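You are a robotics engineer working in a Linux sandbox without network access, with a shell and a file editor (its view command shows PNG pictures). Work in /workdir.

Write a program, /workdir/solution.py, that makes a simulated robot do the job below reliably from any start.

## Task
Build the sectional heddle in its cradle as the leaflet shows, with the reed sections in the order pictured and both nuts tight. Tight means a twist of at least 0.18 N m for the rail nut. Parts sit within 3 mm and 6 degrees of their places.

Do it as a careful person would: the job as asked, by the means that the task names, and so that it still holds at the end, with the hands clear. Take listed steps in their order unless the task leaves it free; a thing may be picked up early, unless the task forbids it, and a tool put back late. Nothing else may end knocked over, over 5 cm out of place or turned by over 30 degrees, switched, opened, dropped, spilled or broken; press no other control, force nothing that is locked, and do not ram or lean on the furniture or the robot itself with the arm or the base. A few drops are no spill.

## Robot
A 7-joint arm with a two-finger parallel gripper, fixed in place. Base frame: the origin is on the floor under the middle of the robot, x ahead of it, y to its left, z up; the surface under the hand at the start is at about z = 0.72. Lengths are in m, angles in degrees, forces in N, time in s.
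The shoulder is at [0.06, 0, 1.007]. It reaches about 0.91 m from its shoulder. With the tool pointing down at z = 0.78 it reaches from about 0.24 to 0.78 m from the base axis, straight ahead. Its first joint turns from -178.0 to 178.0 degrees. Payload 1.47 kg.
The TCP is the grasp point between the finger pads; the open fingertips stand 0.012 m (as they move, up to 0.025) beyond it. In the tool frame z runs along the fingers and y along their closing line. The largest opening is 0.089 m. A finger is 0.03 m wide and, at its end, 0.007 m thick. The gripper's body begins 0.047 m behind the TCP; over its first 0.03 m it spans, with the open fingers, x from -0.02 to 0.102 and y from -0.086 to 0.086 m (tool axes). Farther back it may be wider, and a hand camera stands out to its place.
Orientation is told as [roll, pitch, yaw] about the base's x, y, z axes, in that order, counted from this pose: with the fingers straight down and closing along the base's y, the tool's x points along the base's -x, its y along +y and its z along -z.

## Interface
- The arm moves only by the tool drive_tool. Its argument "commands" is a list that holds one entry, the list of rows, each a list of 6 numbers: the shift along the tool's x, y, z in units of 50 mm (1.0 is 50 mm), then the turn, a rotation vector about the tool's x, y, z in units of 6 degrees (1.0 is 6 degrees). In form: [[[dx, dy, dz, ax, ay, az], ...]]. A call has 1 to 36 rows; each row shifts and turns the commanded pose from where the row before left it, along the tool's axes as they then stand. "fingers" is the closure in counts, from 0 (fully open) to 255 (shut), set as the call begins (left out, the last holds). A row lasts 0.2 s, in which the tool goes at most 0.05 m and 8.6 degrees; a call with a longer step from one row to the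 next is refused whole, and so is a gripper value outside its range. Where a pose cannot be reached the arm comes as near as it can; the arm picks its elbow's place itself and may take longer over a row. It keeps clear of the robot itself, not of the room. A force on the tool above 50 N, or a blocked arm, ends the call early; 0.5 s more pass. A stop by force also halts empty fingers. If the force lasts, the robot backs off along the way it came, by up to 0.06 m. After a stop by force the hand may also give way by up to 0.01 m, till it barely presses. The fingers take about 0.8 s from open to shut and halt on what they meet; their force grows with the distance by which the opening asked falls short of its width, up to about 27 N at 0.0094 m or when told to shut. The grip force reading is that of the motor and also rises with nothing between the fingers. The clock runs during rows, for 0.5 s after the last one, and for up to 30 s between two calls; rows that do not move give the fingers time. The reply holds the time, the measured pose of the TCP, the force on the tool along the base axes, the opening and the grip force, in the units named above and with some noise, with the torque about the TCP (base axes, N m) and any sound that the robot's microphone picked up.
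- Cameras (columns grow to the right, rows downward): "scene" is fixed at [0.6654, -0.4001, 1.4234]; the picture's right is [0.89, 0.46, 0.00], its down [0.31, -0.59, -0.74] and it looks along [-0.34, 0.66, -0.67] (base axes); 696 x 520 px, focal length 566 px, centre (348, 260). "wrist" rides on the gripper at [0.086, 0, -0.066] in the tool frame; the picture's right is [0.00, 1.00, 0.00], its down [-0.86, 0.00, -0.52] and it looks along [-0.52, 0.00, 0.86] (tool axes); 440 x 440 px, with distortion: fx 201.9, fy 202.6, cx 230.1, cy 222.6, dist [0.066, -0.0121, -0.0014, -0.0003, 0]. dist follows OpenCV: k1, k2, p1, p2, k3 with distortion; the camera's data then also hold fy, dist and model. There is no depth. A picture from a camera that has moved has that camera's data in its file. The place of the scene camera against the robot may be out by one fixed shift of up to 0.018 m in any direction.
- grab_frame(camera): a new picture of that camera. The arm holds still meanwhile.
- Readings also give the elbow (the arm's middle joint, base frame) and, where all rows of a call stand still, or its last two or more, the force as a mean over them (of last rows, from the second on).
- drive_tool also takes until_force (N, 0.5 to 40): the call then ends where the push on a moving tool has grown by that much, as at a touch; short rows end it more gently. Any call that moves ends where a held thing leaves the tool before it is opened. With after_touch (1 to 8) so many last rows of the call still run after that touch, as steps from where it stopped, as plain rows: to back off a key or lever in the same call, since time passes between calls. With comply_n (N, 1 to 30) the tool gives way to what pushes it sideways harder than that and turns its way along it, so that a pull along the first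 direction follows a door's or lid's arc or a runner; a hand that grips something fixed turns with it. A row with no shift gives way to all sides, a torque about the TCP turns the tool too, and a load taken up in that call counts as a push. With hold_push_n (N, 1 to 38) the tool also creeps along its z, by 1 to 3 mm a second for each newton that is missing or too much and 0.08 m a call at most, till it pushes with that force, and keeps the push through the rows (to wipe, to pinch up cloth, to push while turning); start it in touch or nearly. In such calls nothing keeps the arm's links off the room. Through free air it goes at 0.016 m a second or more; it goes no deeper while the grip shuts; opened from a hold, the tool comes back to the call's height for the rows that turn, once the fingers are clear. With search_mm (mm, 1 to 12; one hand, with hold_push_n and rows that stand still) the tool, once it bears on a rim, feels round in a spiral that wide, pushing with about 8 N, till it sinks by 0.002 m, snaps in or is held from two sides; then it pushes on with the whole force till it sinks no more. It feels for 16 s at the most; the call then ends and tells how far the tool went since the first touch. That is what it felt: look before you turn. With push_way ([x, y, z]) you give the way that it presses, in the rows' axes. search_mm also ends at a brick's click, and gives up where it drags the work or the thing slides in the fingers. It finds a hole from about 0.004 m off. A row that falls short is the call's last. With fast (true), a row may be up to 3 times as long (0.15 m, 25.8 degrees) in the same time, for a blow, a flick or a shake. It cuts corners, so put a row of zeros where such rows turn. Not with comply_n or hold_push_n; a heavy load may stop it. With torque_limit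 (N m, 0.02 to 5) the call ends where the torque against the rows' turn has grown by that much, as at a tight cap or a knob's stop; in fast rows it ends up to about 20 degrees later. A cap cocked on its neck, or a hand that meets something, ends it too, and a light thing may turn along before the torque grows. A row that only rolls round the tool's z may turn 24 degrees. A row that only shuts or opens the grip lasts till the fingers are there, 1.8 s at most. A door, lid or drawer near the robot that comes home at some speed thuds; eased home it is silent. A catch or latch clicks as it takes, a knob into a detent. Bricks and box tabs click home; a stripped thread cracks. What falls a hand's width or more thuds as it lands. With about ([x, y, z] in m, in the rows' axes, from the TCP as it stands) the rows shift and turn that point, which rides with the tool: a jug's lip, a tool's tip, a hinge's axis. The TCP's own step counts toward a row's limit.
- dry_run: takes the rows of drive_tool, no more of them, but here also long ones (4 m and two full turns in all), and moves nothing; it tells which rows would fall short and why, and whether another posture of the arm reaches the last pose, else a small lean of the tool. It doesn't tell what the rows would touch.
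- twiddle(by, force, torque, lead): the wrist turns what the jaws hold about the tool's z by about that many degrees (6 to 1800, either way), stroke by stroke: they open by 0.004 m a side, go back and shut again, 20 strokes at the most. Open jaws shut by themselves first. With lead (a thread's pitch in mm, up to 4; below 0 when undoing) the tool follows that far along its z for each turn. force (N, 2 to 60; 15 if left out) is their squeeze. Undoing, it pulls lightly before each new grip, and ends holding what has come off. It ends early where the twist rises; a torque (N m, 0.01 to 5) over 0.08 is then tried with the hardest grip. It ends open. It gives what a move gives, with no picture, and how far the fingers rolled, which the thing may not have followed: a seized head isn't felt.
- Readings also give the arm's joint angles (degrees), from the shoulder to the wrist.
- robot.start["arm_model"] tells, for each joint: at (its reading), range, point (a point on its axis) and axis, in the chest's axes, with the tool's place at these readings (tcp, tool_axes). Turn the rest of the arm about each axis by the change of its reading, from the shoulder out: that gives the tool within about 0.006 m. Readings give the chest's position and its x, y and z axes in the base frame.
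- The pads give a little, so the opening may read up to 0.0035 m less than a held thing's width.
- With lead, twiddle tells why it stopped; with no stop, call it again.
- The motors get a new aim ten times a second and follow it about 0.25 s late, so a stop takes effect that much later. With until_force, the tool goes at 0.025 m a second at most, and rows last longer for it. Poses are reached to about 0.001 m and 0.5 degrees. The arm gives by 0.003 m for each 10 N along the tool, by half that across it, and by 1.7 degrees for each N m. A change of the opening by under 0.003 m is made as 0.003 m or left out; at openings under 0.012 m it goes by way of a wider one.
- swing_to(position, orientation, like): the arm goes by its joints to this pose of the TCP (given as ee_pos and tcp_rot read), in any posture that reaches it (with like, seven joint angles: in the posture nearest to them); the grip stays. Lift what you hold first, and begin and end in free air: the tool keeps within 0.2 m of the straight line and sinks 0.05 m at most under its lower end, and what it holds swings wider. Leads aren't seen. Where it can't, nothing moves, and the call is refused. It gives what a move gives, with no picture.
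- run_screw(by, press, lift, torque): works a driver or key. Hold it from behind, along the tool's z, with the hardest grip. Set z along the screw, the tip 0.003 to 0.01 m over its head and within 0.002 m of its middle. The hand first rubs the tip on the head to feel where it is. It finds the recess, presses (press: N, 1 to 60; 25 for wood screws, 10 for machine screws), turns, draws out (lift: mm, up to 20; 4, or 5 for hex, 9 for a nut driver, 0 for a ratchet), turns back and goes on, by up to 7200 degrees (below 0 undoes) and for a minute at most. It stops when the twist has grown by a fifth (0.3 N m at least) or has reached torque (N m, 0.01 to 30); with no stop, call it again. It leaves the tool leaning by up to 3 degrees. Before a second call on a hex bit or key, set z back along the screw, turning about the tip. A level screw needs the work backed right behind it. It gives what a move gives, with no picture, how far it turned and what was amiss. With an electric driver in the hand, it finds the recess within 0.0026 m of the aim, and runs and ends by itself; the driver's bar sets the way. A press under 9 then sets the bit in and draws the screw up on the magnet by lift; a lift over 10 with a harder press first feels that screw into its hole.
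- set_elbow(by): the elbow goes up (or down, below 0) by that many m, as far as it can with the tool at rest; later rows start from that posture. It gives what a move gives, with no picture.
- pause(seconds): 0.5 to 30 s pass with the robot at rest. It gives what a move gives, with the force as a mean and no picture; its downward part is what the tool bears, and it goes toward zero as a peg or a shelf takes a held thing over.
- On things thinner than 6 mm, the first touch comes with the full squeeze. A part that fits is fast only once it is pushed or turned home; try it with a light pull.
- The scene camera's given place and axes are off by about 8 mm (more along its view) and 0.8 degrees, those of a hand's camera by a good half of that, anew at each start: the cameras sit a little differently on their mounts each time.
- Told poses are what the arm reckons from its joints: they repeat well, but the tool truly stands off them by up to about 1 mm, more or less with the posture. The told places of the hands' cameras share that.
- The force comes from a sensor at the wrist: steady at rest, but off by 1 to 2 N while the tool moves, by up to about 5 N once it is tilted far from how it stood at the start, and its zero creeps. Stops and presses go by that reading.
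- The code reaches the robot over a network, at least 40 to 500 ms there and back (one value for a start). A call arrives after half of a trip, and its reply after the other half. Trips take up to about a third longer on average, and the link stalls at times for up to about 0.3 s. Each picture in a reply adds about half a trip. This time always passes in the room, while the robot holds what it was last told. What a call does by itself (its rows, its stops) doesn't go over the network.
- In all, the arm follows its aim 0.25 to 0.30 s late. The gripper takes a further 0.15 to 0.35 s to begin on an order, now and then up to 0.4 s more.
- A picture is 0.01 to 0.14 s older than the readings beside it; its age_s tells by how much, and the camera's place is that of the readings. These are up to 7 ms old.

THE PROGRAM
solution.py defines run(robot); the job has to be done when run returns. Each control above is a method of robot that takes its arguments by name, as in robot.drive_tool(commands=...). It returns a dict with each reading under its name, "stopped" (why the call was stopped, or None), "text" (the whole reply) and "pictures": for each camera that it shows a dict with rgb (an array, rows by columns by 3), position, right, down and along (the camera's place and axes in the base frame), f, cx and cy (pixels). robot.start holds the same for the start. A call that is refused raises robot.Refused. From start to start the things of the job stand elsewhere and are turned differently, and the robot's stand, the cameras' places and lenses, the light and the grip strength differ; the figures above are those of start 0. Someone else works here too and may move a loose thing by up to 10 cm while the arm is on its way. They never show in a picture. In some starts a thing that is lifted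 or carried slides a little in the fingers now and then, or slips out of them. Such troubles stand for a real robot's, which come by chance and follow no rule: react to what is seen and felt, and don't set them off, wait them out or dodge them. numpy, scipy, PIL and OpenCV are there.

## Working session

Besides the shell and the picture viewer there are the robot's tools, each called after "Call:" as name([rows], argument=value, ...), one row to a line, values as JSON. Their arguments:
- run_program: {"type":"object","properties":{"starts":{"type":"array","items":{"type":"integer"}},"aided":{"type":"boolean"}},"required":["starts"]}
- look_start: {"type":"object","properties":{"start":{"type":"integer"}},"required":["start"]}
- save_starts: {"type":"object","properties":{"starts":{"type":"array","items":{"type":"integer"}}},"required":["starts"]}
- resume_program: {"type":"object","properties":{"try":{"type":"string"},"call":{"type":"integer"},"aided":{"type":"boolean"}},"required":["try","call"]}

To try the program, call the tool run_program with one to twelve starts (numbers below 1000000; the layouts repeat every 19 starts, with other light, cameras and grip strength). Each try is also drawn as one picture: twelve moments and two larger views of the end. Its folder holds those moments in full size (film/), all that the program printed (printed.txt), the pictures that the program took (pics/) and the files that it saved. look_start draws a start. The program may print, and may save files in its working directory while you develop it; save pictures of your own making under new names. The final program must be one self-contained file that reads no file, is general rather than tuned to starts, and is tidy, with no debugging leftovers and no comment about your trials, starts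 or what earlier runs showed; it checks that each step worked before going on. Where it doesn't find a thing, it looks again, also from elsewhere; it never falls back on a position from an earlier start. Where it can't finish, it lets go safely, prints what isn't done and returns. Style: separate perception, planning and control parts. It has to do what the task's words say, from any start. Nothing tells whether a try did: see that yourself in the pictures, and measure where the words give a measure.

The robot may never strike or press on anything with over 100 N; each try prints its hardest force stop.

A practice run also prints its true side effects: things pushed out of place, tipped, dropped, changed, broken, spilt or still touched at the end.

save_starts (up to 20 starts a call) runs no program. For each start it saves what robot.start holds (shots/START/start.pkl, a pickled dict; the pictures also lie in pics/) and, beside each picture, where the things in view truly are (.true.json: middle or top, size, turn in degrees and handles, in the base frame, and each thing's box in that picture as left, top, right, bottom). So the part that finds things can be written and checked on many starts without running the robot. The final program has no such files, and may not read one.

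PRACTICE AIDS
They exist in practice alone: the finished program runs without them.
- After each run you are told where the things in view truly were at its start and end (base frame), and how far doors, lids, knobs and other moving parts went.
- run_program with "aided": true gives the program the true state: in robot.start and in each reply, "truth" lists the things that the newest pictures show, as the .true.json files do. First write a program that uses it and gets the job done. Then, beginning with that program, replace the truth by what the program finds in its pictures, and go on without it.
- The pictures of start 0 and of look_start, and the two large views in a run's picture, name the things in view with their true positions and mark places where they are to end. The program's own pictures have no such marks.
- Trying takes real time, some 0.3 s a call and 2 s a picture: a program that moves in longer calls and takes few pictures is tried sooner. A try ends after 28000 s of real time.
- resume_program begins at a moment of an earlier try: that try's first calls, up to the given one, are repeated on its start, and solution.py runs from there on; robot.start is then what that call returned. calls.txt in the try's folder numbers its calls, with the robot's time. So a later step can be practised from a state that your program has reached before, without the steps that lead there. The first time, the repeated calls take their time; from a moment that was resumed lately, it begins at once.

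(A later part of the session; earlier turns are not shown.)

```bash
cd /workdir && ls && wc -l src/*.py && cat src/a_head.py src/b_models.py
```

```text
dev
pics
runs
shots
solution.py
src
src_v1
src_v2
start0
v
   132 src/a_head.py
   279 src/b_models.py
   430 src/c_vision.py
   347 src/d_scene.py
   485 src/e_plan.py
   366 src/f_control.py
   114 src/g_job.py
  2153 total
"""Builds the sectional heddle in its cradle, following the leaflet.

The file has five parts: geometry, part models, perception, planning and control; the job itself
comes last. Lengths are in metres and poses are 4 x 4 matrices in the robot's base frame.
"""
import collections
import functools
import itertools

import cv2
import numpy as np
from scipy import fft, ndimage
from scipy.optimize import least_squares, linear_sum_assignment
from scipy.spatial import ConvexHull, cKDTree
from scipy.spatial.transform import Rotation

MM = 0.001
DEG = np.pi / 180
inv = np.linalg.inv
norm = np.linalg.norm


# ======================================================================================
# Geometry
# ======================================================================================

def frame(axes=None, origin=(0, 0, 0)):
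    pose = np.eye(4)
    if axes is not None:
        pose[:3, :3] = axes
    pose[:3, 3] = origin
    return pose


def shift(x=0.0, y=0.0, z=0.0):
    return frame(origin=(x, y, z))


def turn(axis, angle):
    return frame(Rotation.from_euler(axis, angle).as_matrix())


def twist(vector):
    """The pose for a shift and a rotation vector."""
    return frame(Rotation.from_rotvec(vector[3:]).as_matrix(), vector[:3])


def untwist(pose):
    return np.r_[pose[:3, 3], Rotation.from_matrix(pose[:3, :3]).as_rotvec()]


def moved(pose, points):
    return np.asarray(points) @ pose[:3, :3].T + pose[:3, 3]


def unit(vectors):
    return vectors / np.maximum(norm(vectors, axis=-1, keepdims=True), 1e-12)


def wrap(angle):
    return (angle + np.pi) % (2 * np.pi) - np.pi


def heading(pose):
    return np.arctan2(pose[1, 0], pose[0, 0])


def lean(pose):
    return np.arccos(np.clip(pose[2, 2], -1, 1))


def upright(x, y, z, yaw=0.0):
    return shift(x, y, z) @ turn("z", yaw)


def levelled(pose):
    return upright(*pose[:3, 3], heading(pose))


def distance(a, b):
    return norm(a[:3, 3] - b[:3, 3])


def dome(step):
    """Turns that point the x axis level or upward, spread evenly."""
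    return [turn("z", yaw) @ turn("y", -rise) for rise in np.arange(0, np.pi / 2 + 1e-6, step)
            for yaw in np.linspace(0, 2 * np.pi, int(2 * np.pi * np.cos(rise) / step) + 1, False)]


class Solid:
    """A convex body, given by its corners."""

    def __init__(self, corners):
        self.corners = np.array(corners, float)
        self.planes = np.unique(ConvexHull(self.corners).equations.round(7), axis=0)
        self.middle = self.corners.mean(0)
        self.radius = norm(self.corners - self.middle, axis=1).max()

    def clearance(self, points):
        return (points @ self.planes[:, :3].T + self.planes[:, 3]).max(1)

    def hides(self, points, eye, margin):
        """Which of the points the body, grown by the margin, hides from the eye."""
        start = points @ self.planes[:, :3].T + self.planes[:, 3] - margin
        slope = (eye - points) @ self.planes[:, :3].T
        crossing = -start / np.where(np.abs(slope) < 1e-12, 1e-12, slope)
        enter = np.where(slope < 0, crossing, 0).max(1)
        leave = np.where(slope >= 0, crossing, 1).min(1)
        return np.maximum(enter, 0) < np.minimum(leave, 1)

    def skin(self, spacing=5 * MM):
        """Points along all lines between the corners."""
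        lines = [np.linspace(a, b, int(norm(b - a) / spacing) + 2)
                 for a, b in itertools.combinations(self.corners, 2)]
        return np.vstack(lines)

    def cloud(self, spacing=5 * MM):
        """Points all over the body's surface."""
        ranges = [np.linspace(a, b, int((b - a) / spacing) + 2) for a, b in zip(self.corners.min(0), self.corners.max(0))]
        grid = np.stack(np.meshgrid(*ranges), -1).reshape(-1, 3)
        depth = self.clearance(grid)
        return np.vstack([grid[(depth < 1e-6) & (depth > -spacing)], self.skin(spacing)])


def block(xs, ys, zs):
    return list(itertools.product(xs, ys, zs))


def span(half, middle=0.0):
    return middle - half, middle + half


# ======================================================================================
# Part models (origin under the middle of the part, x along it, z up)
# ======================================================================================

class Shape:
    """The edges that a camera sees of a part, and the solids that it consists of."""

    def __init__(self, spacing, is_round=False):
        self.spacing, self.is_round = spacing, is_round
        self.points, self.tangents = np.zeros((0, 3)), np.zeros((0, 3))
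        self.edge_ids, self.telling, self.faint = np.zeros(0, int), np.zeros(0, bool), np.zeros(0, bool)
        self.rods, self.solids = [], []

    def _add(self, points, tangents, telling, faint=False):
        self.faint = np.r_[self.faint, np.full(len(points), faint)]
        self.edge_ids = np.r_[self.edge_ids, np.full(len(points), len(self.points))]
        self.points = np.vstack([self.points, points])
        self.tangents = np.vstack([self.tangents, np.broadcast_to(tangents, points.shape)])
        self.telling = np.r_[self.telling, np.full(len(points), telling)]

    def line(self, a, b, telling=False, faint=False):
        """A search goes by the telling edges, which are level. Faint ones only show against other things."""
        a, b = np.array(a, float), np.array(b, float)
        count = max(4, int(norm(b - a) / self.spacing))
        inset = min(0.25, 1.5 * MM / norm(b - a))
        self._add(a + np.linspace(inset, 1 - inset, count)[:, None] * (b - a), unit(b - a), telling, faint)

    def outline(self, corners, z, telling=False):
        for a, b in zip(corners, corners[1:] + corners[:1]):
            self.line((*a, z), (*b, z), telling)

    def rectangle(self, xs, ys, z, telling=False):
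        self.outline([(xs[0], ys[0]), (xs[1], ys[0]), (xs[1], ys[1]), (xs[0], ys[1])], z, telling)

    def ring(self, x, radius, z, telling=False):
        angles = np.linspace(0, 2 * np.pi, max(16, int(2 * np.pi * radius / self.spacing)), False)
        cos, sin = np.cos(angles), np.sin(angles)
        self._add(np.c_[x + radius * cos, radius * sin, z + 0 * cos], np.c_[-sin, cos, 0 * cos], telling)

    def box(self, xs, ys, zs, telling=False):
        self.rectangle(xs, ys, zs[0])
        self.rectangle(xs, ys, zs[1], telling)
        for x, y in itertools.product(xs, ys):
            self.line((x, y, zs[0]), (x, y, zs[1]))
        self.solids.append(Solid(block(xs, ys, zs)))

    def rod(self, x, radius, zs):
        self.rods.append((np.array([x, 0, zs[0]]), np.array([x, 0, zs[1]]), radius))
        angles = np.arange(12) * np.pi / 6
        self.solids.append(Solid([(x + radius * np.cos(a), radius * np.sin(a), z) for a in angles for z in zs]))

    def edges_from(self, eye):
        """Points, tangents and edge numbers, with the outlines that the rods have from the eye."""
        shown = ~self.faint
        for point, index in zip(self.points[self.faint], np.flatnonzero(self.faint)):
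            behind = point + np.outer([0.3 * MM, 0.1], unit(point - eye))
            shown[index] = not any(solid.hides(behind[:1], behind[1], 0)[0] for solid in self.solids)
        points, tangents, ids = [self.points[shown]], [self.tangents[shown]], [self.edge_ids[shown]]
        for a, b, radius in self.rods:
            axis = unit(b - a)
            out = eye - a - (eye - a) @ axis * axis
            if norm(out) < 2 * radius:
                continue
            cos = radius / norm(out)
            spine = a + np.linspace(0.08, 0.92, max(3, int(norm(b - a) / self.spacing)))[:, None] * (b - a)
            for side in (-1, 1):
                points.append(spine + radius * (cos * unit(out) + side * np.sqrt(1 - cos ** 2) * np.cross(axis, unit(out))))
                tangents.append(np.broadcast_to(axis, spine.shape))
                ids.append(np.full(len(spine), -len(ids)))
        return np.vstack(points), np.vstack(tangents), np.concatenate(ids)

    def cloud(self):
        return np.vstack([solid.cloud() for solid in self.solids])

    def middle(self):
        return (self.cloud.min(0) + self.cloud.max(0)) / 2

    @property
    def ends(self):
        return np.outer(span(self.points[:, 0].max()), (1, 0, 0))

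    def core(self, count):
        """Points a little under the surface, spread over the whole part."""
        points = np.vstack([solid.middle + 0.7 * (solid.cloud() - solid.middle) for solid in self.solids])
        return points[np.random.default_rng(0).choice(len(points), count)]

    @property
    def flip(self):
        """The turn that swaps the part's top and bottom."""
        return shift(*self.middle) @ turn("x", np.pi) @ shift(*-self.middle)


CRADLE_FLOOR, CRADLE_WALL = 8 * MM, 13 * MM
RAIL_LENGTH, RAIL_WIDTH, STUDDED_HEIGHT, GROOVED_HEIGHT = 340 * MM, 26 * MM, 26 * MM, 22 * MM
STUD_X, STUD_TOP = 154 * MM, 139 * MM
POCKET_XS = (np.arange(6) - 2.5) * 46 * MM
REED_WIDTH, REED_THICKNESS, REED_HEIGHT, TENON = 44 * MM, 8 * MM, 104 * MM, 15 * MM
POST_RADIUS, POST_HEIGHT, PEG_HEIGHT = 9 * MM, 78 * MM, 24 * MM
NUT_RADIUS, NUT_HEIGHT, NUT_BOSS = 13 * MM, 12 * MM, 3.5 * MM
RACK_HEIGHT, SLOT_FLOOR = 18 * MM, 3 * MM
SLOT_YS = (np.arange(4) - 1.5) * 75 * MM
LEAFLET_LEAN = 30 * DEG


def cradle_shape():
    shape = Shape(4 * MM)
    shape.box(span(182 * MM), span(35 * MM), (0, CRADLE_FLOOR), telling=True)
    zs = CRADLE_FLOOR, CRADLE_FLOOR + CRADLE_WALL
    tip, inner, outer, gap, side = np.array([141, 170.5, 180.6, 13.5, 23.7]) * MM
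    for s in (-1, 1):
        corners = [(s * tip, gap), (s * inner, gap), (s * inner, -gap), (s * tip, -gap),
                   (s * tip, -side), (s * outer, -side), (s * outer, side), (s * tip, side)]
        shape.outline(corners, zs[0])
        shape.outline(corners, zs[1], telling=True)
        shape.solids += [Solid(block((s * inner, s * outer), span(side), zs)),
                         Solid(block((s * tip, s * outer), (gap, side), zs)),
                         Solid(block((s * tip, s * outer), (-gap, -side), zs))]
    return shape


def studded_rail_shape():
    shape, chamfer = Shape(4 * MM), 4 * MM
    shape.box(span(RAIL_LENGTH / 2), span(RAIL_WIDTH / 2), (chamfer, STUDDED_HEIGHT), telling=True)
    shape.solids.append(Solid(block(span(RAIL_LENGTH / 2 - chamfer), span(RAIL_WIDTH / 2 - chamfer), (0, chamfer))))
    for x in span(STUD_X):
        shape.rod(x, 2.9 * MM, (STUDDED_HEIGHT, STUD_TOP))
    for x in POCKET_XS:
        shape.rectangle(span(18.35 * MM, x), span(4.3 * MM), STUDDED_HEIGHT, telling=True)
    return shape


def grooved_rail_shape():
    shape = Shape(4 * MM)
    shape.box(span(RAIL_LENGTH / 2), span(RAIL_WIDTH / 2), (0, GROOVED_HEIGHT), telling=True)
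    for x in span(STUD_X):
        shape.ring(x, 3.4 * MM, GROOVED_HEIGHT, telling=True)
    return shape


def reed_shape():
    shape = Shape(2.5 * MM)
    xs, ys, ridge, tenon = span(REED_WIDTH / 2), span(REED_THICKNESS / 2), span(1.5 * MM), span(18 * MM)
    bar_top, head, bevel, chamfer = np.array([23, 85, 100, 2]) * MM
    for side, end in itertools.product((0, 1), (-1, 1)):
        shape.line((tenon[side], 4 * MM * end, chamfer), (tenon[side], 4 * MM * end, TENON))
        shape.line((xs[side], 4 * MM * end, TENON), (xs[side], 4 * MM * end, bar_top))
        shape.line((21 * MM * end, ys[side] / 2, bar_top), (21 * MM * end, ys[side] / 2, head))
        shape.line((xs[side], 4 * MM * end, head), (xs[side], 4 * MM * end, bevel))
        shape.line((xs[side], 2.2 * MM * end, head), (xs[side], 4 * MM * end, head))
        shape.line((xs[side], 4 * MM * end, bevel), (xs[side], ridge[1] * end, REED_HEIGHT))
    for side in (0, 1):
        for x, y, z in (tenon, ys, chamfer), (xs, ys, TENON), (xs, ys, bar_top), (xs, ys, bevel), (xs, ridge, REED_HEIGHT):
            shape.line((x[side], y[0], z), (x[side], y[1], z), telling=z >= bevel, faint=True)
        for y, z in (ys, bar_top), (ys, head), (ys, bevel), (ridge, REED_HEIGHT):
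            shape.line((xs[0], y[side], z), (xs[1], y[side], z), telling=z >= bevel)
    shape.solids = [Solid(block(tenon, ys, (chamfer, TENON)) + block(span(16.5 * MM), span(2.5 * MM), [0])),
                    Solid(block(xs, ys, (TENON, bar_top))),
                    Solid(block(span(21 * MM), span(2 * MM), (bar_top, head))),
                    Solid(block(xs, ys, (head, bevel)) + block(xs, ridge, [REED_HEIGHT]))]
    return shape


def round_shape(radius, bottom, top, face, bore):
    shape = Shape(2 * MM, is_round=True)
    shape.rod(0, radius, (bottom, top))
    shape.ring(0, radius, bottom)
    shape.ring(0, face, top, telling=True)
    shape.ring(0, bore, top, telling=True)
    return shape


def nut_shape():
    """The boss underneath is a thin-lipped funnel that leads to the bore."""
    shape, lip = round_shape(12.7 * MM, NUT_BOSS, NUT_HEIGHT, 12.5 * MM, 2.8 * MM), 7.4 * MM
    shape.rods.append((np.zeros(3), np.array([0, 0, NUT_BOSS]), lip))
    shape.solids += [Solid(block(span(0.3 * MM, x), span(0.3 * MM), (0, NUT_BOSS))) for x in span(lip - 1 * MM)]
    shape.ring(0, lip, 0)
    shape.ring(0, 2.8 * MM, NUT_BOSS)
    return shape


def rack_shape():
    shape = Shape(5 * MM)
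    shape.box(span(30 * MM), span(132.5 * MM), (0, RACK_HEIGHT), telling=True)
    return shape


def leaflet_shape():
    """The sheet, leaning back toward +y, and the space behind it."""
    shape, xs, top = Shape(5 * MM), span(0.225), 0.28
    shape.solids.append(Solid(block(xs, [-3 * MM], [0]) + block(xs, [top * np.tan(LEAFLET_LEAN) - 3 * MM], (0, top))))
    return shape


CRADLE, STUDDED_RAIL, GROOVED_RAIL = cradle_shape(), studded_rail_shape(), grooved_rail_shape()
REED, RACK, LEAFLET = reed_shape(), rack_shape(), leaflet_shape()
POST = round_shape(8.6 * MM, 0, POST_HEIGHT, 8.2 * MM, 3.2 * MM)
NUT = nut_shape()
PEG = round_shape(3 * MM, 0, PEG_HEIGHT, 3 * MM, 1 * MM)

FINGER_WIDTH, FULL_OPENING = 30 * MM, 89 * MM
TOOL_DOWN = frame(np.diag([-1.0, 1.0, -1.0]))
CAMERA_ON_TOOL = shift(0.0865, 0, -0.066) @ turn("y", -31.17 * DEG) @ turn("z", 90 * DEG)
HAND_BODY = [
    Solid(block(span(20 * MM), span(50 * MM), [-47 * MM]) + block(span(38 * MM), span(52 * MM), [-150 * MM])),
    Solid(block((-60 * MM, -30 * MM), span(18 * MM), (-122 * MM, -80 * MM))),
    Solid(block((-115 * MM, 115 * MM), span(60 * MM), (-290 * MM, -190 * MM))),
]
HAND_CAMERA = Solid(block((70 * MM, 112 * MM), span(15 * MM), (-100 * MM, -55 * MM)))


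def fingertip(gap):
    """How far the fingertips stand beyond the TCP at this opening."""
    return np.sqrt((53 * MM) ** 2 - (gap / 2 - 10 * MM) ** 2) - 27.5 * MM


def finger_solids(gap):
    tip, half, solids = fingertip(gap), gap / 2, []
    knuckle = 53 * MM + 0.39 * gap
    for s in (-1, 1):
        solids.append(Solid(block(span(FINGER_WIDTH / 2), (s * half, s * (half + 7 * MM)), (tip - 42 * MM, tip))))
        solids.append(Solid(block(span(10 * MM), (s * half, s * (half + 14 * MM)), (tip - 50 * MM, tip - 8 * MM))))
        solids.append(Solid(block(span(15 * MM), (s * half, s * (half + 16 * MM)), [tip - 36 * MM])
                            + block(span(15 * MM), [s * half / 2], [-50 * MM])
                            + block(span(8 * MM), [s * knuckle], (-36 * MM - 0.25 * gap, -75 * MM))))
    return solids


@functools.lru_cache(maxsize=None)
def hand_cloud(gap):
    return np.vstack([solid.cloud() for solid in finger_solids(gap) + [HAND_CAMERA]]
                     + [solid.cloud(8 * MM) for solid in HAND_BODY])


class Part:
    """A thing and its pose: in the base frame, or in the tool frame while it is held."""

    def __init__(self, name, shape, pose):
        self.name, self.shape, self.pose = name, shape, pose
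        self.held = self.tight = False
        self.tint = None

    @property
    def standing(self):
        return lean(self.pose) < 4 * DEG

    @property
    def centre(self):
        return moved(self.pose, self.shape.middle)

    def pose_in(self, view):
        return view.tool @ self.pose if self.held else self.pose


class Seat:
    """Where a part belongs: its pose on a base, and over what height the base guides it there."""

    def __init__(self, name, shape, base, on_base, guided=0.0):
        self.name, self.shape, self.base, self.on_base, self.guided = name, shape, base, on_base, guided

    @property
    def pose(self):
        return self.base.pose @ self.on_base

    @property
    def reached(self):
        """How far the hand brings the part: a nut only as far as its thread."""
        return self.pose @ shift(z=self.guided / 2 * (self.shape is NUT))

    def takes(self, part):
        """Whether the part sits here; a nut may still be on its way down the thread."""
        offset = inv(self.pose) @ part.pose
        height = self.guided - 3 * MM if part.shape is NUT else 3 * MM
        return (part.name == self.name and not part.held and norm(offset[:2, 3]) < 3 * MM
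                and -3 * MM < offset[2, 3] < height and lean(offset) < 2.5 * DEG)
```

```bash
cd /workdir && cat src/c_vision.py
```

```text
# ======================================================================================
# Perception: pictures, edge search and edge fit
# ======================================================================================

class Camera:
    """Holds how a camera truly sits, relative to its told pose."""

    def __init__(self, on_hand):
        self.on_hand, self.error = on_hand, np.eye(4)


class View:
    """One picture, with the poses of its camera and of the hand."""

    def __init__(self, picture, camera, gap, tool=None):
        self.rgb, self.camera = np.asarray(picture["rgb"], np.uint8), camera
        axes = np.array([picture["right"], picture["down"], picture["along"]]).T
        self.told = frame(Rotation.from_matrix(axes).as_matrix(), picture["position"])
        self.tool = self.told @ inv(CAMERA_ON_TOOL) if camera.on_hand else tool
        self.focal = np.array([picture["f"], picture.get("fy", picture["f"])])
        self.centre = np.array([picture["cx"], picture["cy"]]) - 0.5
        self.lens = np.array(picture.get("dist", np.zeros(5)), float)
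        self.size = np.array(self.rgb.shape[1::-1])
        self.hand = finger_solids(gap) + (HAND_BODY[:1] if camera.on_hand else HAND_BODY + [HAND_CAMERA])
        lab = cv2.cvtColor(self.rgb.astype(np.float32) / 255, cv2.COLOR_RGB2Lab)
        self.lab = cv2.GaussianBlur(lab, (0, 0), 0.6)

    @property
    def pose(self):
        return self.told @ self.camera.error

    def pixels(self, points):
        """Where points given in the camera's own frame fall in the picture."""
        flat = np.clip(points[..., :2] / np.maximum(points[..., 2:], 1e-4), -1.45, 1.45)
        x, y = flat[..., 0], flat[..., 1]
        k1, k2, p1, p2, k3 = self.lens.tolist()
        r2 = x * x + y * y
        gain = 1 + r2 * (k1 + r2 * (k2 + r2 * k3))
        bent = np.stack([x * gain + 2 * p1 * x * y + p2 * (r2 + 2 * x * x),
                         y * gain + 2 * p2 * x * y + p1 * (r2 + 2 * y * y)], -1)
        return bent * self.focal + self.centre

    def project(self, points):
        return self.pixels(moved(inv(self.pose), points))

    def rays(self, pixels):
        matrix = np.array([[self.focal[0], 0, self.centre[0]], [0, self.focal[1], self.centre[1]], [0, 0, 1]])
        flat = cv2.undistortPointsIter(np.array(pixels, float)[:, None], matrix, self.lens, None, None, (3, 20, 1e-9))
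        return unit(np.c_[flat[:, 0], np.ones(len(flat))])

    def inside(self, pixels, border=4):
        return ((pixels >= border) & (pixels <= self.size - 1 - border)).all(-1)

    def edges(self):
        field = edge_field(self.lab, 2).astype(np.complex64)
        return np.dstack([field.real, field.imag])

    def edge_match(self, pixels, normals):
        """From 0 to 1, how clearly edges with these normals run through the pixels."""
        found, doubled = sample(self.edges, pixels), (normals @ [1, 1j]) ** 2
        return np.maximum(found[..., 0] * doubled.real + found[..., 1] * doubled.imag, 0)

    def open_area(self):
        """A picture that is 1 where the hand does not block the view."""
        mask = np.ones(self.rgb.shape[:2], np.uint8)
        for solid in self.hand:
            points = moved(inv(self.pose) @ self.tool, solid.skin(15 * MM))
            points = points[points[:, 2] > 5 * MM]
            if len(points) > 2:
                cv2.fillConvexPoly(mask, cv2.convexHull(self.pixels(points).round().astype(np.int32)), 0)
        return cv2.erode(mask, np.ones((9, 9), np.uint8))

    def hidden(self, points, parts, own=None):
        """Which of the points (base frame) lie behind the hand or one of the parts."""
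        bodies = [(self.tool, self.hand, 0.7 * MM)]
        bodies += [(part.pose_in(self), part.shape.solids, -0.1 * MM if part is own else 0.5 * MM) for part in parts]
        hidden = np.zeros(len(points), bool)
        for pose, solids, margin in bodies:
            local, eye = moved(inv(pose), points), moved(inv(pose), self.pose[:3, 3])
            sight = unit(local - eye)
            for solid in solids:
                reach = solid.middle - eye
                near = ~hidden & (reach @ reach - (sight @ reach) ** 2 < (solid.radius + 2 * MM) ** 2)
                if near.any():
                    hidden[near] = solid.hides(local[near], eye, margin)
        return hidden


def sample(image, pixels):
    pixels = np.asarray(pixels, np.float32)
    return cv2.remap(image, pixels[..., 0], pixels[..., 1], cv2.INTER_LINEAR, borderMode=cv2.BORDER_REPLICATE)


def edge_field(lab, floor):
    """Edge strength (0 to 1) as the size of a complex number whose angle is twice that of the edge's normal."""
    slope = cv2.Sobel(lab, cv2.CV_32F, 1, 0, scale=1 / 8) + 1j * cv2.Sobel(lab, cv2.CV_32F, 0, 1, scale=1 / 8)
    return (slope ** 2).sum(2) / ((np.abs(slope) ** 2).sum(2) + floor ** 2)


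def balanced(tangents, weights):
    """Weights that add up to 1 and keep a part's long edges from drowning out its short ones."""
    ways = np.abs(tangents).argmax(1)
    weights = weights / np.sqrt(np.bincount(ways, weights)[ways] + 5)
    return weights / weights.sum()


def draw_by(weights, count):
    """Evenly spread indices, each as often as its weight asks."""
    return np.searchsorted(np.cumsum(weights), (np.arange(count) + 0.5) / count * weights.sum())


class TableMap:
    """Edges that several views agree on, in level planes over a stretch of the table."""

    def __init__(self, views, origin, half_size, cell=2 * MM):
        self.views, self.origin, self.cell = views, origin, cell
        self.low = -np.array(half_size)
        self.xs, self.ys = np.meshgrid(*[np.arange(-half, half, cell) for half in half_size])
        self.padded = [fft.next_fast_len(n + int(0.2 / cell)) for n in self.xs.shape]
        self.masks, self.spectra = [view.open_area() for view in views], {}

    def _spectrum(self, z):
        if z not in self.spectra:
            total, weights = 0, 0.5 if len(self.views) > 1 else 1e-3
            points = np.dstack([self.xs, self.ys, np.full(self.xs.shape, z)])
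            for view, mask in zip(self.views, self.masks):
                pixels = view.pixels(moved(inv(view.pose) @ self.origin, points))
                du, dv = np.gradient(pixels, axis=1), np.gradient(pixels, axis=0)
                detail = np.abs(du[..., 0] * dv[..., 1] - du[..., 1] * dv[..., 0]) / np.maximum(
                    np.maximum(norm(du, axis=2), norm(dv, axis=2)), 1e-6)
                weight = np.minimum(detail / self.cell * 2 * MM, 1.2) ** 2 * view.inside(pixels) * sample(mask, pixels)
                total, weights = total + weight * edge_field(sample(view.lab, pixels), 2.5), weights + weight
            self.spectra[z] = fft.fft2((total / weights).astype(np.complex64), self.padded)
        return self.spectra[z]

    def search(self, shape, base=0.0, count=6):
        """The likeliest poses of a part that stands at this height over the table, the best first."""
        points, tangents = shape.points[shape.telling], shape.tangents[shape.telling]
        spots = (points[:, 0] + 1j * points[:, 1]) / self.cell
        normals = -(tangents[:, 0] + 1j * tangents[:, 1]) ** 2 * balanced(tangents, np.ones(len(points)))
        levels = (points[:, 2] + base).round(4)
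        yaws = [0.0] if shape.is_round else np.linspace(0, np.pi, int(np.pi * np.abs(spots).max() / 1.2), False)
        best, best_yaw = np.full(self.xs.shape, -1.0), np.zeros(self.xs.shape)
        for yaw in yaws:
            spin, product = np.exp(1j * yaw), 0
            for z in np.unique(levels):
                at, pattern = spots[levels == z] * spin, np.zeros(self.padded, np.complex64)
                np.add.at(pattern, (at.imag.round().astype(int), at.real.round().astype(int)),
                          normals[levels == z] * spin ** 2)
                product = product + self._spectrum(z) * np.conj(fft.fft2(pattern))
            score = fft.ifft2(product).real[:best.shape[0], :best.shape[1]]
            best_yaw[score > best] = yaw
            best = np.maximum(best, score)
        found = []
        for _ in range(count):
            i = np.unravel_index(best.argmax(), best.shape)
            found.append(self.origin @ upright(self.xs[i], self.ys[i], base, best_yaw[i]))
            best[np.hypot(self.xs - self.xs[i], self.ys - self.ys[i]) < 15 * MM] = -1
        return found


def tints(lab):
    """Lab's a and b relative to the brightness, which light and shade hardly change."""
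    return 100 * lab[..., 1:] / (lab[..., :1] + 16)


def likeness(tint, wanted):
    return np.exp(-0.5 * (((tint - np.array(wanted)) / (6, 11)) ** 2).sum(-1))


class SpaceMap:
    """Edges and colours that several views agree on, in the free space over the table."""

    CELL, SIZE, LEVELS = 3 * MM, (48, 150, 347), 11
    WAYS = np.array([way[:3, 0] for way in dome(22 * DEG) if way[2, 0] > 0 or way[1, 0] >= 0], np.float32)

    def __init__(self, views, origin, parts):
        self.origin = origin @ shift(-0.52, -0.24, 0)
        self.places = (np.indices(self.SIZE, np.float32)[::-1] * self.CELL).reshape(3, -1).T
        self.free = self._free_cells(parts)
        self.sights, self.weights = [], np.full(len(self.places), 0.7, np.float32)
        tensor, (i, j) = np.zeros((len(self.places), 6), np.float32), np.triu_indices(3)
        for view in views:
            to_camera = (inv(view.pose) @ self.origin).astype(np.float32)
            points = moved(to_camera, self.places)
            near = np.flatnonzero((np.abs(points[:, :2]).max(1) < 1.1 * points[:, 2]) & (norm(points, axis=1) < 0.45))
            points, pixels = points[near], view.pixels(points[near])
            u, v = np.clip(pixels.round(), 0, view.size - 1).astype(np.int16).T
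            weight = view.inside(pixels) * view.open_area()[v, u] * np.minimum(0.22 / norm(points, axis=1), 1) ** 2
            field = edge_field(cv2.GaussianBlur(view.lab, (0, 0), 1), 2).astype(np.complex64)
            flat = (points[:, :1] + 1j * points[:, 1:2]) / points[:, 2:]
            across = (to_camera[0, :3] + 1j * to_camera[1, :3] - flat * to_camera[2, :3]) / np.sqrt(1 + abs(flat) ** 2 / 2)
            tensor[near] -= ((weight * field[v, u].conj())[:, None] * across[:, i] * across[:, j]).real
            self.weights[near] += weight
            self.sights.append((view, near.astype(np.int32), u, v, weight))
        tensor *= np.where(i == j, 1, 2).astype(np.float32)
        self.edges = [self._marks(9 * tensor @ (way[i] * way[j])) for way in self.WAYS]

    def _free_cells(self, parts):
        free, numbers = np.ones(len(self.places), bool), np.arange(len(self.places)).reshape(self.SIZE)
        for part in parts:
            pose = inv(self.origin) @ part.pose
            for solid in part.shape.solids:
                corners = np.maximum(moved(pose, solid.corners)[:, ::-1] / self.CELL, 1).astype(int)
                near = numbers[tuple(map(slice, corners.min(0) - 1, corners.max(0) + 3))].ravel()
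                free[near[solid.clearance(moved(inv(pose), self.places[near])) < 2 * MM]] = False
        return free

    def _marks(self, sums):
        """Marks from 0 to 4; each cell takes the best one next to it."""
        marks = np.clip(self.free * sums / self.weights, 0, 4).astype(np.uint8)
        return ndimage.maximum_filter(marks.reshape(self.SIZE), 2).ravel()

    def _colour(self, tint):
        sums = np.zeros(len(self.places), np.float32)
        for view, near, u, v, weight in self.sights:
            sums[near] += weight * likeness(tints(view.lab), tint)[v, u]
        return self._marks(8 * sums)

    def search(self, shape, tint, attitudes, count=12):
        """The likeliest poses of a part that rests on or just over the table in one of these attitudes."""
        sides = [shape.edges_from(eye) for eye in np.eye(3)[:2]]
        points, tangents = (np.vstack([side[k] for side in sides]) for k in (0, 1))
        chosen = draw_by(balanced(tangents, np.ones(len(points))), 43)
        points, tangents, colour = np.vstack([points[chosen], shape.core(20)]), tangents[chosen], self._colour(tint)
        strides = np.array([1, self.SIZE[2], self.SIZE[1] * self.SIZE[2]])
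        length = self.LEVELS * strides[2]
        best, which, starts = np.zeros(length, np.uint8), np.zeros(length, int), []
        for number, attitude in enumerate(attitudes):
            starts.append(shift(*-moved(attitude, points).min(0)) @ attitude)
            cells = (moved(starts[-1], points) / self.CELL + 0.5).astype(int)
            cells[:, 2] = np.minimum(cells[:, 2], self.SIZE[0] - self.LEVELS - 2)
            layers = [self.edges[way] for way in np.abs(tangents @ attitude[:3, :3].T @ self.WAYS.T).argmax(1)]
            score = np.zeros(length, np.uint8)
            for first, layer in itertools.zip_longest(cells @ strides, layers, fillvalue=colour):
                score += layer[first:first + length]
            better = np.flatnonzero(score > best)
            best[better], which[better] = score[better], number
        found = []
        for cell in np.argsort(~best, kind="stable")[:5000]:
            pose = self.origin @ shift(*self.places[cell] - self.CELL / 2) @ starts[which[cell]]
            if len(found) < count and all(norm(moved(pose - other, shape.middle)) > 7 * MM for other in found):
                found.append(pose)
        return found


class Outline:
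    """The edge points of one part that one view should show."""

    def __init__(self, part, view, parts):
        self.part, self.view = part, view
        pose = part.pose_in(view)
        self.points, self.tangents, self.ids = part.shape.edges_from(moved(inv(pose), view.pose[:3, 3]))
        pixels, normals, gain = self.drawn()
        keep = view.inside(pixels) & (gain * part.shape.spacing > 0.5)
        keep[keep] = ~view.hidden(moved(pose, self.points[keep]), {part, *parts}, part)
        self.points, self.tangents, self.ids = self.points[keep], self.tangents[keep], self.ids[keep]
        pixels, normals = pixels[keep], normals[keep]
        self.weights = np.minimum(gain[keep] * part.shape.spacing / 3, 1)
        if len(pixels):
            i, j = cKDTree(pixels).query_pairs(5, output_type="ndarray").T
            apart = np.abs(((pixels[i] - pixels[j]) * normals[i]).sum(1))
            crowded = ((self.ids[i] != self.ids[j]) & (apart > 0.4) & (apart < 2.2)
                       & (np.abs((normals[i] * normals[j]).sum(1)) > 0.9))
            self.weights[np.unique(np.r_[i[crowded], j[crowded]])] *= 0.25

    def in_camera(self):
        return inv(self.view.pose) @ self.part.pose_in(self.view)

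    def drawn(self):
        """Pixels, normals and pixels per metre along the edge."""
        pose = self.in_camera()
        pixels = self.view.pixels(moved(pose, self.points))
        along = (self.view.pixels(moved(pose, self.points + 1e-4 * self.tangents)) - pixels) / 1e-4
        return pixels, unit(along) @ [[0, 1], [-1, 0]], norm(along, axis=1)

    def measure(self, reach):
        """For each point: how many pixels off the nearest good edge lies, and its contrast (0 for none)."""
        pixels, normals, _ = self.drawn()
        steps = np.arange(-np.ceil(4 * reach + 3), np.ceil(4 * reach + 3) + 1) / 2
        across = pixels[:, None] + steps[None, :, None] * normals[:, None]
        along = (normals @ [[0, -1], [1, 0]])[:, None]
        before, middle, after = (sample(self.view.lab, across + k * along) for k in (-1, 0, 1))
        profile = (before + middle + after) / 3
        slope = norm(profile[:, 2:] - profile[:, :-2], axis=2)
        askew = norm(after - before, axis=2)[:, 2:-2] / 2
        left, peak, right = slope[:, :-2], slope[:, 1:-1], slope[:, 2:]
        offsets = steps[2:-2] + 0.25 * (right - left) / np.maximum(2 * peak - left - right, 1e-6)
        real = (peak > left) & (peak >= right) & (peak > 1.2) & (askew < 0.7 * peak)
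        merit = real * peak / (peak + 6) * np.exp(-0.5 * np.minimum((offsets / reach) ** 2, 50))
        pick = np.arange(len(pixels)), merit.argmax(1)
        return np.where(real[pick], offsets[pick], 0), peak[pick] * real[pick]

    def slopes(self):
        """How the points move along their normals with the part's pose, and with the camera's."""
        pose = self.in_camera()
        points = moved(pose, self.points)
        pixels, normals, _ = self.drawn()
        by_camera = np.stack([((self.view.pixels(points + step) - pixels) * normals).sum(1)
                              for step in np.eye(3) * 1e-5], 1) / 1e-5
        by_part = by_camera @ pose[:3, :3]
        return np.c_[by_part, np.cross(self.points, by_part)], -np.c_[by_camera, np.cross(points, by_camera)]


def outlines(part, views, parts):
    return [outline for outline in (Outline(part, view, parts) for view in views) if len(outline.points) > 3]


def support(part, views, parts):
    """The share of a part's outline that the pictures bear out; 0 if too little of it is in sight."""
    seen = outlines(part, views, parts)
    if sum(outline.weights.sum() for outline in seen) < 10:
        return 0.0
    offsets, contrast = np.hstack([outline.measure(1.0) for outline in seen])
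    weights = balanced(np.vstack([o.tangents for o in seen]), np.concatenate([o.weights for o in seen]))
    return weights @ ((np.abs(offsets) < 1.0) & (contrast > 2))


def fit(leeway, views, parts, reaches=(3, 2, 1.5, 1, 1, 0.8), also=()):
    """Moves parts and cameras till the outlines lie on the pictures' edges.

    leeway maps each part or camera that may move to the spread allowed in its six freedoms: in level axes
    for a part, or in the tool's while it is held. The parts in also are matched but stay put."""
    free = list(leeway)
    slot = {thing: slice(6 * k, 6 * k + 6) for k, thing in enumerate(free)}
    stiffness = np.zeros((6 * len(free), 6 * len(free)))
    for thing in free:
        axes = np.eye(4) if isinstance(thing, Camera) else thing.pose if thing.held else inv(levelled(thing.pose)) @ thing.pose
        root = np.kron(np.eye(2), axes[:3, :3]) / leeway[thing][:, None]
        stiffness[slot[thing], slot[thing]] = root.T @ root
    travelled = np.zeros(6 * len(free))
    for number, reach in enumerate(reaches):
        if number % 3 == 0:
            seen = [o for part in [*free, *also] if isinstance(part, Part) for o in outlines(part, views, parts)]
        normal, pull = stiffness.copy(), -stiffness @ travelled
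        for outline in seen:
            offsets, contrast = outline.measure(reach)
            weights = outline.weights * contrast / (contrast + 4) / (1 + (offsets / (0.5 * reach)) ** 2) ** 2 / 0.5 ** 2
            slopes = np.zeros((len(offsets), len(travelled)))
            for thing, slope in zip((outline.part, outline.view.camera), outline.slopes()):
                if thing in slot:
                    slopes[:, slot[thing]] = slope
            normal += slopes.T @ (weights[:, None] * slopes)
            pull += slopes.T @ (weights * offsets)
        step = np.linalg.solve(normal, pull)
        travelled += step
        for thing in free:
            if isinstance(thing, Part):
                thing.pose = thing.pose @ twist(step[slot[thing]])
            else:
                thing.error = thing.error @ twist(step[slot[thing]])


def shake(part, views, parts):
    """Tries random poses in a shrinking range, which gets a rough pose past the wrong edges."""
    random, pivot, tries = np.random.default_rng(0), part.shape.middle, 600
    levers = np.array([norm(np.delete(part.shape.cloud - pivot, k, 1), axis=1).max() for k in range(3)])
    spread = np.r_[np.full(3, 2.5 * MM), 4 * MM / levers * (1, 1, 1e-6 if part.shape.is_round else 1)]
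    for scale in 0.75 ** np.arange(7):
        steps = random.normal(size=(tries, 6)) * spread * scale * (np.arange(tries) > 0)[:, None]
        spins, scores = Rotation.from_rotvec(steps[:, 3:]).as_matrix(), np.zeros(tries)
        shifts = steps[:, :3] + pivot - spins @ pivot
        seen = outlines(part, views, parts)
        if not seen:
            return
        weights = balanced(np.vstack([o.tangents for o in seen]), np.concatenate([o.weights for o in seen]))
        shares = np.bincount(draw_by(weights, 400), minlength=len(weights))
        for outline, share in zip(seen, np.split(shares, np.cumsum([len(o.points) for o in seen]))):
            if share.any():
                points = outline.points[share > 0] @ spins.transpose(0, 2, 1) + shifts[:, None]
                pixels = outline.view.pixels(moved(outline.in_camera(), points).astype(np.float32))
                scores += outline.view.edge_match(pixels, outline.drawn()[1][share > 0]) @ share[share > 0]
        part.pose = part.pose @ frame(spins[scores.argmax()], shifts[scores.argmax()])
    fit({part: spread / 2}, views, parts, reaches=(1.5, 1, 1))


def spreads(x, y, z, roll, pitch, yaw):
    """Six spreads from millimetres and degrees."""
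    return np.array([x * MM, y * MM, z * MM, roll * DEG, pitch * DEG, yaw * DEG])


CAMERA_LEEWAY = spreads(10, 10, 20, 1, 1, 1)


def match_features(views):
    """For pairs of views: the two views and the rays, in each camera's frame, to features that both show."""
    sift, matcher, features = cv2.SIFT_create(contrastThreshold=0.02), cv2.BFMatcher(), []
    for view in views:
        keys, codes = sift.detectAndCompute(cv2.cvtColor(view.rgb, cv2.COLOR_RGB2GRAY),
                                            cv2.erode(view.open_area(), np.ones((31, 31), np.uint8)))
        if len(keys) > 10:
            features.append((view, view.rays(np.array([key.pt for key in keys]) - 0.25), codes))
    matches = []
    for (a, rays_a, codes_a), (b, rays_b, codes_b) in itertools.combinations(features, 2):
        good = [m for m, rival in matcher.knnMatch(codes_a, codes_b, k=2) if m.distance < 0.75 * rival.distance]
        if good and distance(a.told, b.told) > 30 * MM:
            matches.append((a, b, rays_a[[m.queryIdx for m in good]], rays_b[[m.trainIdx for m in good]]))
    return matches


def calibrate(camera, matches):
    """Finds how the hand's camera sits from how features move between views."""
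    def misses(vector):
        error, rows = twist(vector), [vector / CAMERA_LEEWAY * 0.3]
        for a, b, rays_a, rays_b in matches:
            motion = inv(a.told @ error) @ b.told @ error
            turned, base = rays_b @ motion[:3, :3].T, unit(motion[:3, 3])
            plane_a, plane_b = np.cross(base, rays_a), np.cross(base, turned)
            rows.append(a.focal[0] * (plane_a * turned).sum(1) / np.sqrt((plane_a ** 2 + plane_b ** 2).sum(1)))
        return np.concatenate(rows)

    vector = np.zeros(6)
    for scale in (3, 1, 0.4):
        vector = least_squares(misses, vector, loss="cauchy", f_scale=scale, x_scale=0.01).x
    camera.error = twist(vector)


def triangulate(matches):
    """The places (base frame) of the matched features whose rays meet."""
    points = [np.zeros((0, 3))]
    for a, b, rays_a, rays_b in matches:
        rays_a, rays_b = rays_a @ a.pose[:3, :3].T, rays_b @ b.pose[:3, :3].T
        base, normals = (b.pose - a.pose)[:3, 3], np.cross(rays_a, rays_b)
        ranges = (np.cross(base, rays_b) * normals).sum(1) / np.maximum((normals ** 2).sum(1), 1e-9)
        good = (norm(normals, axis=1) > 0.12) & (np.abs(unit(normals) @ base) < 1.5 * MM) & (ranges > 0)
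        points.append((a.pose[:3, 3] + ranges[:, None] * rays_a)[good])
    return np.vstack(points)
```

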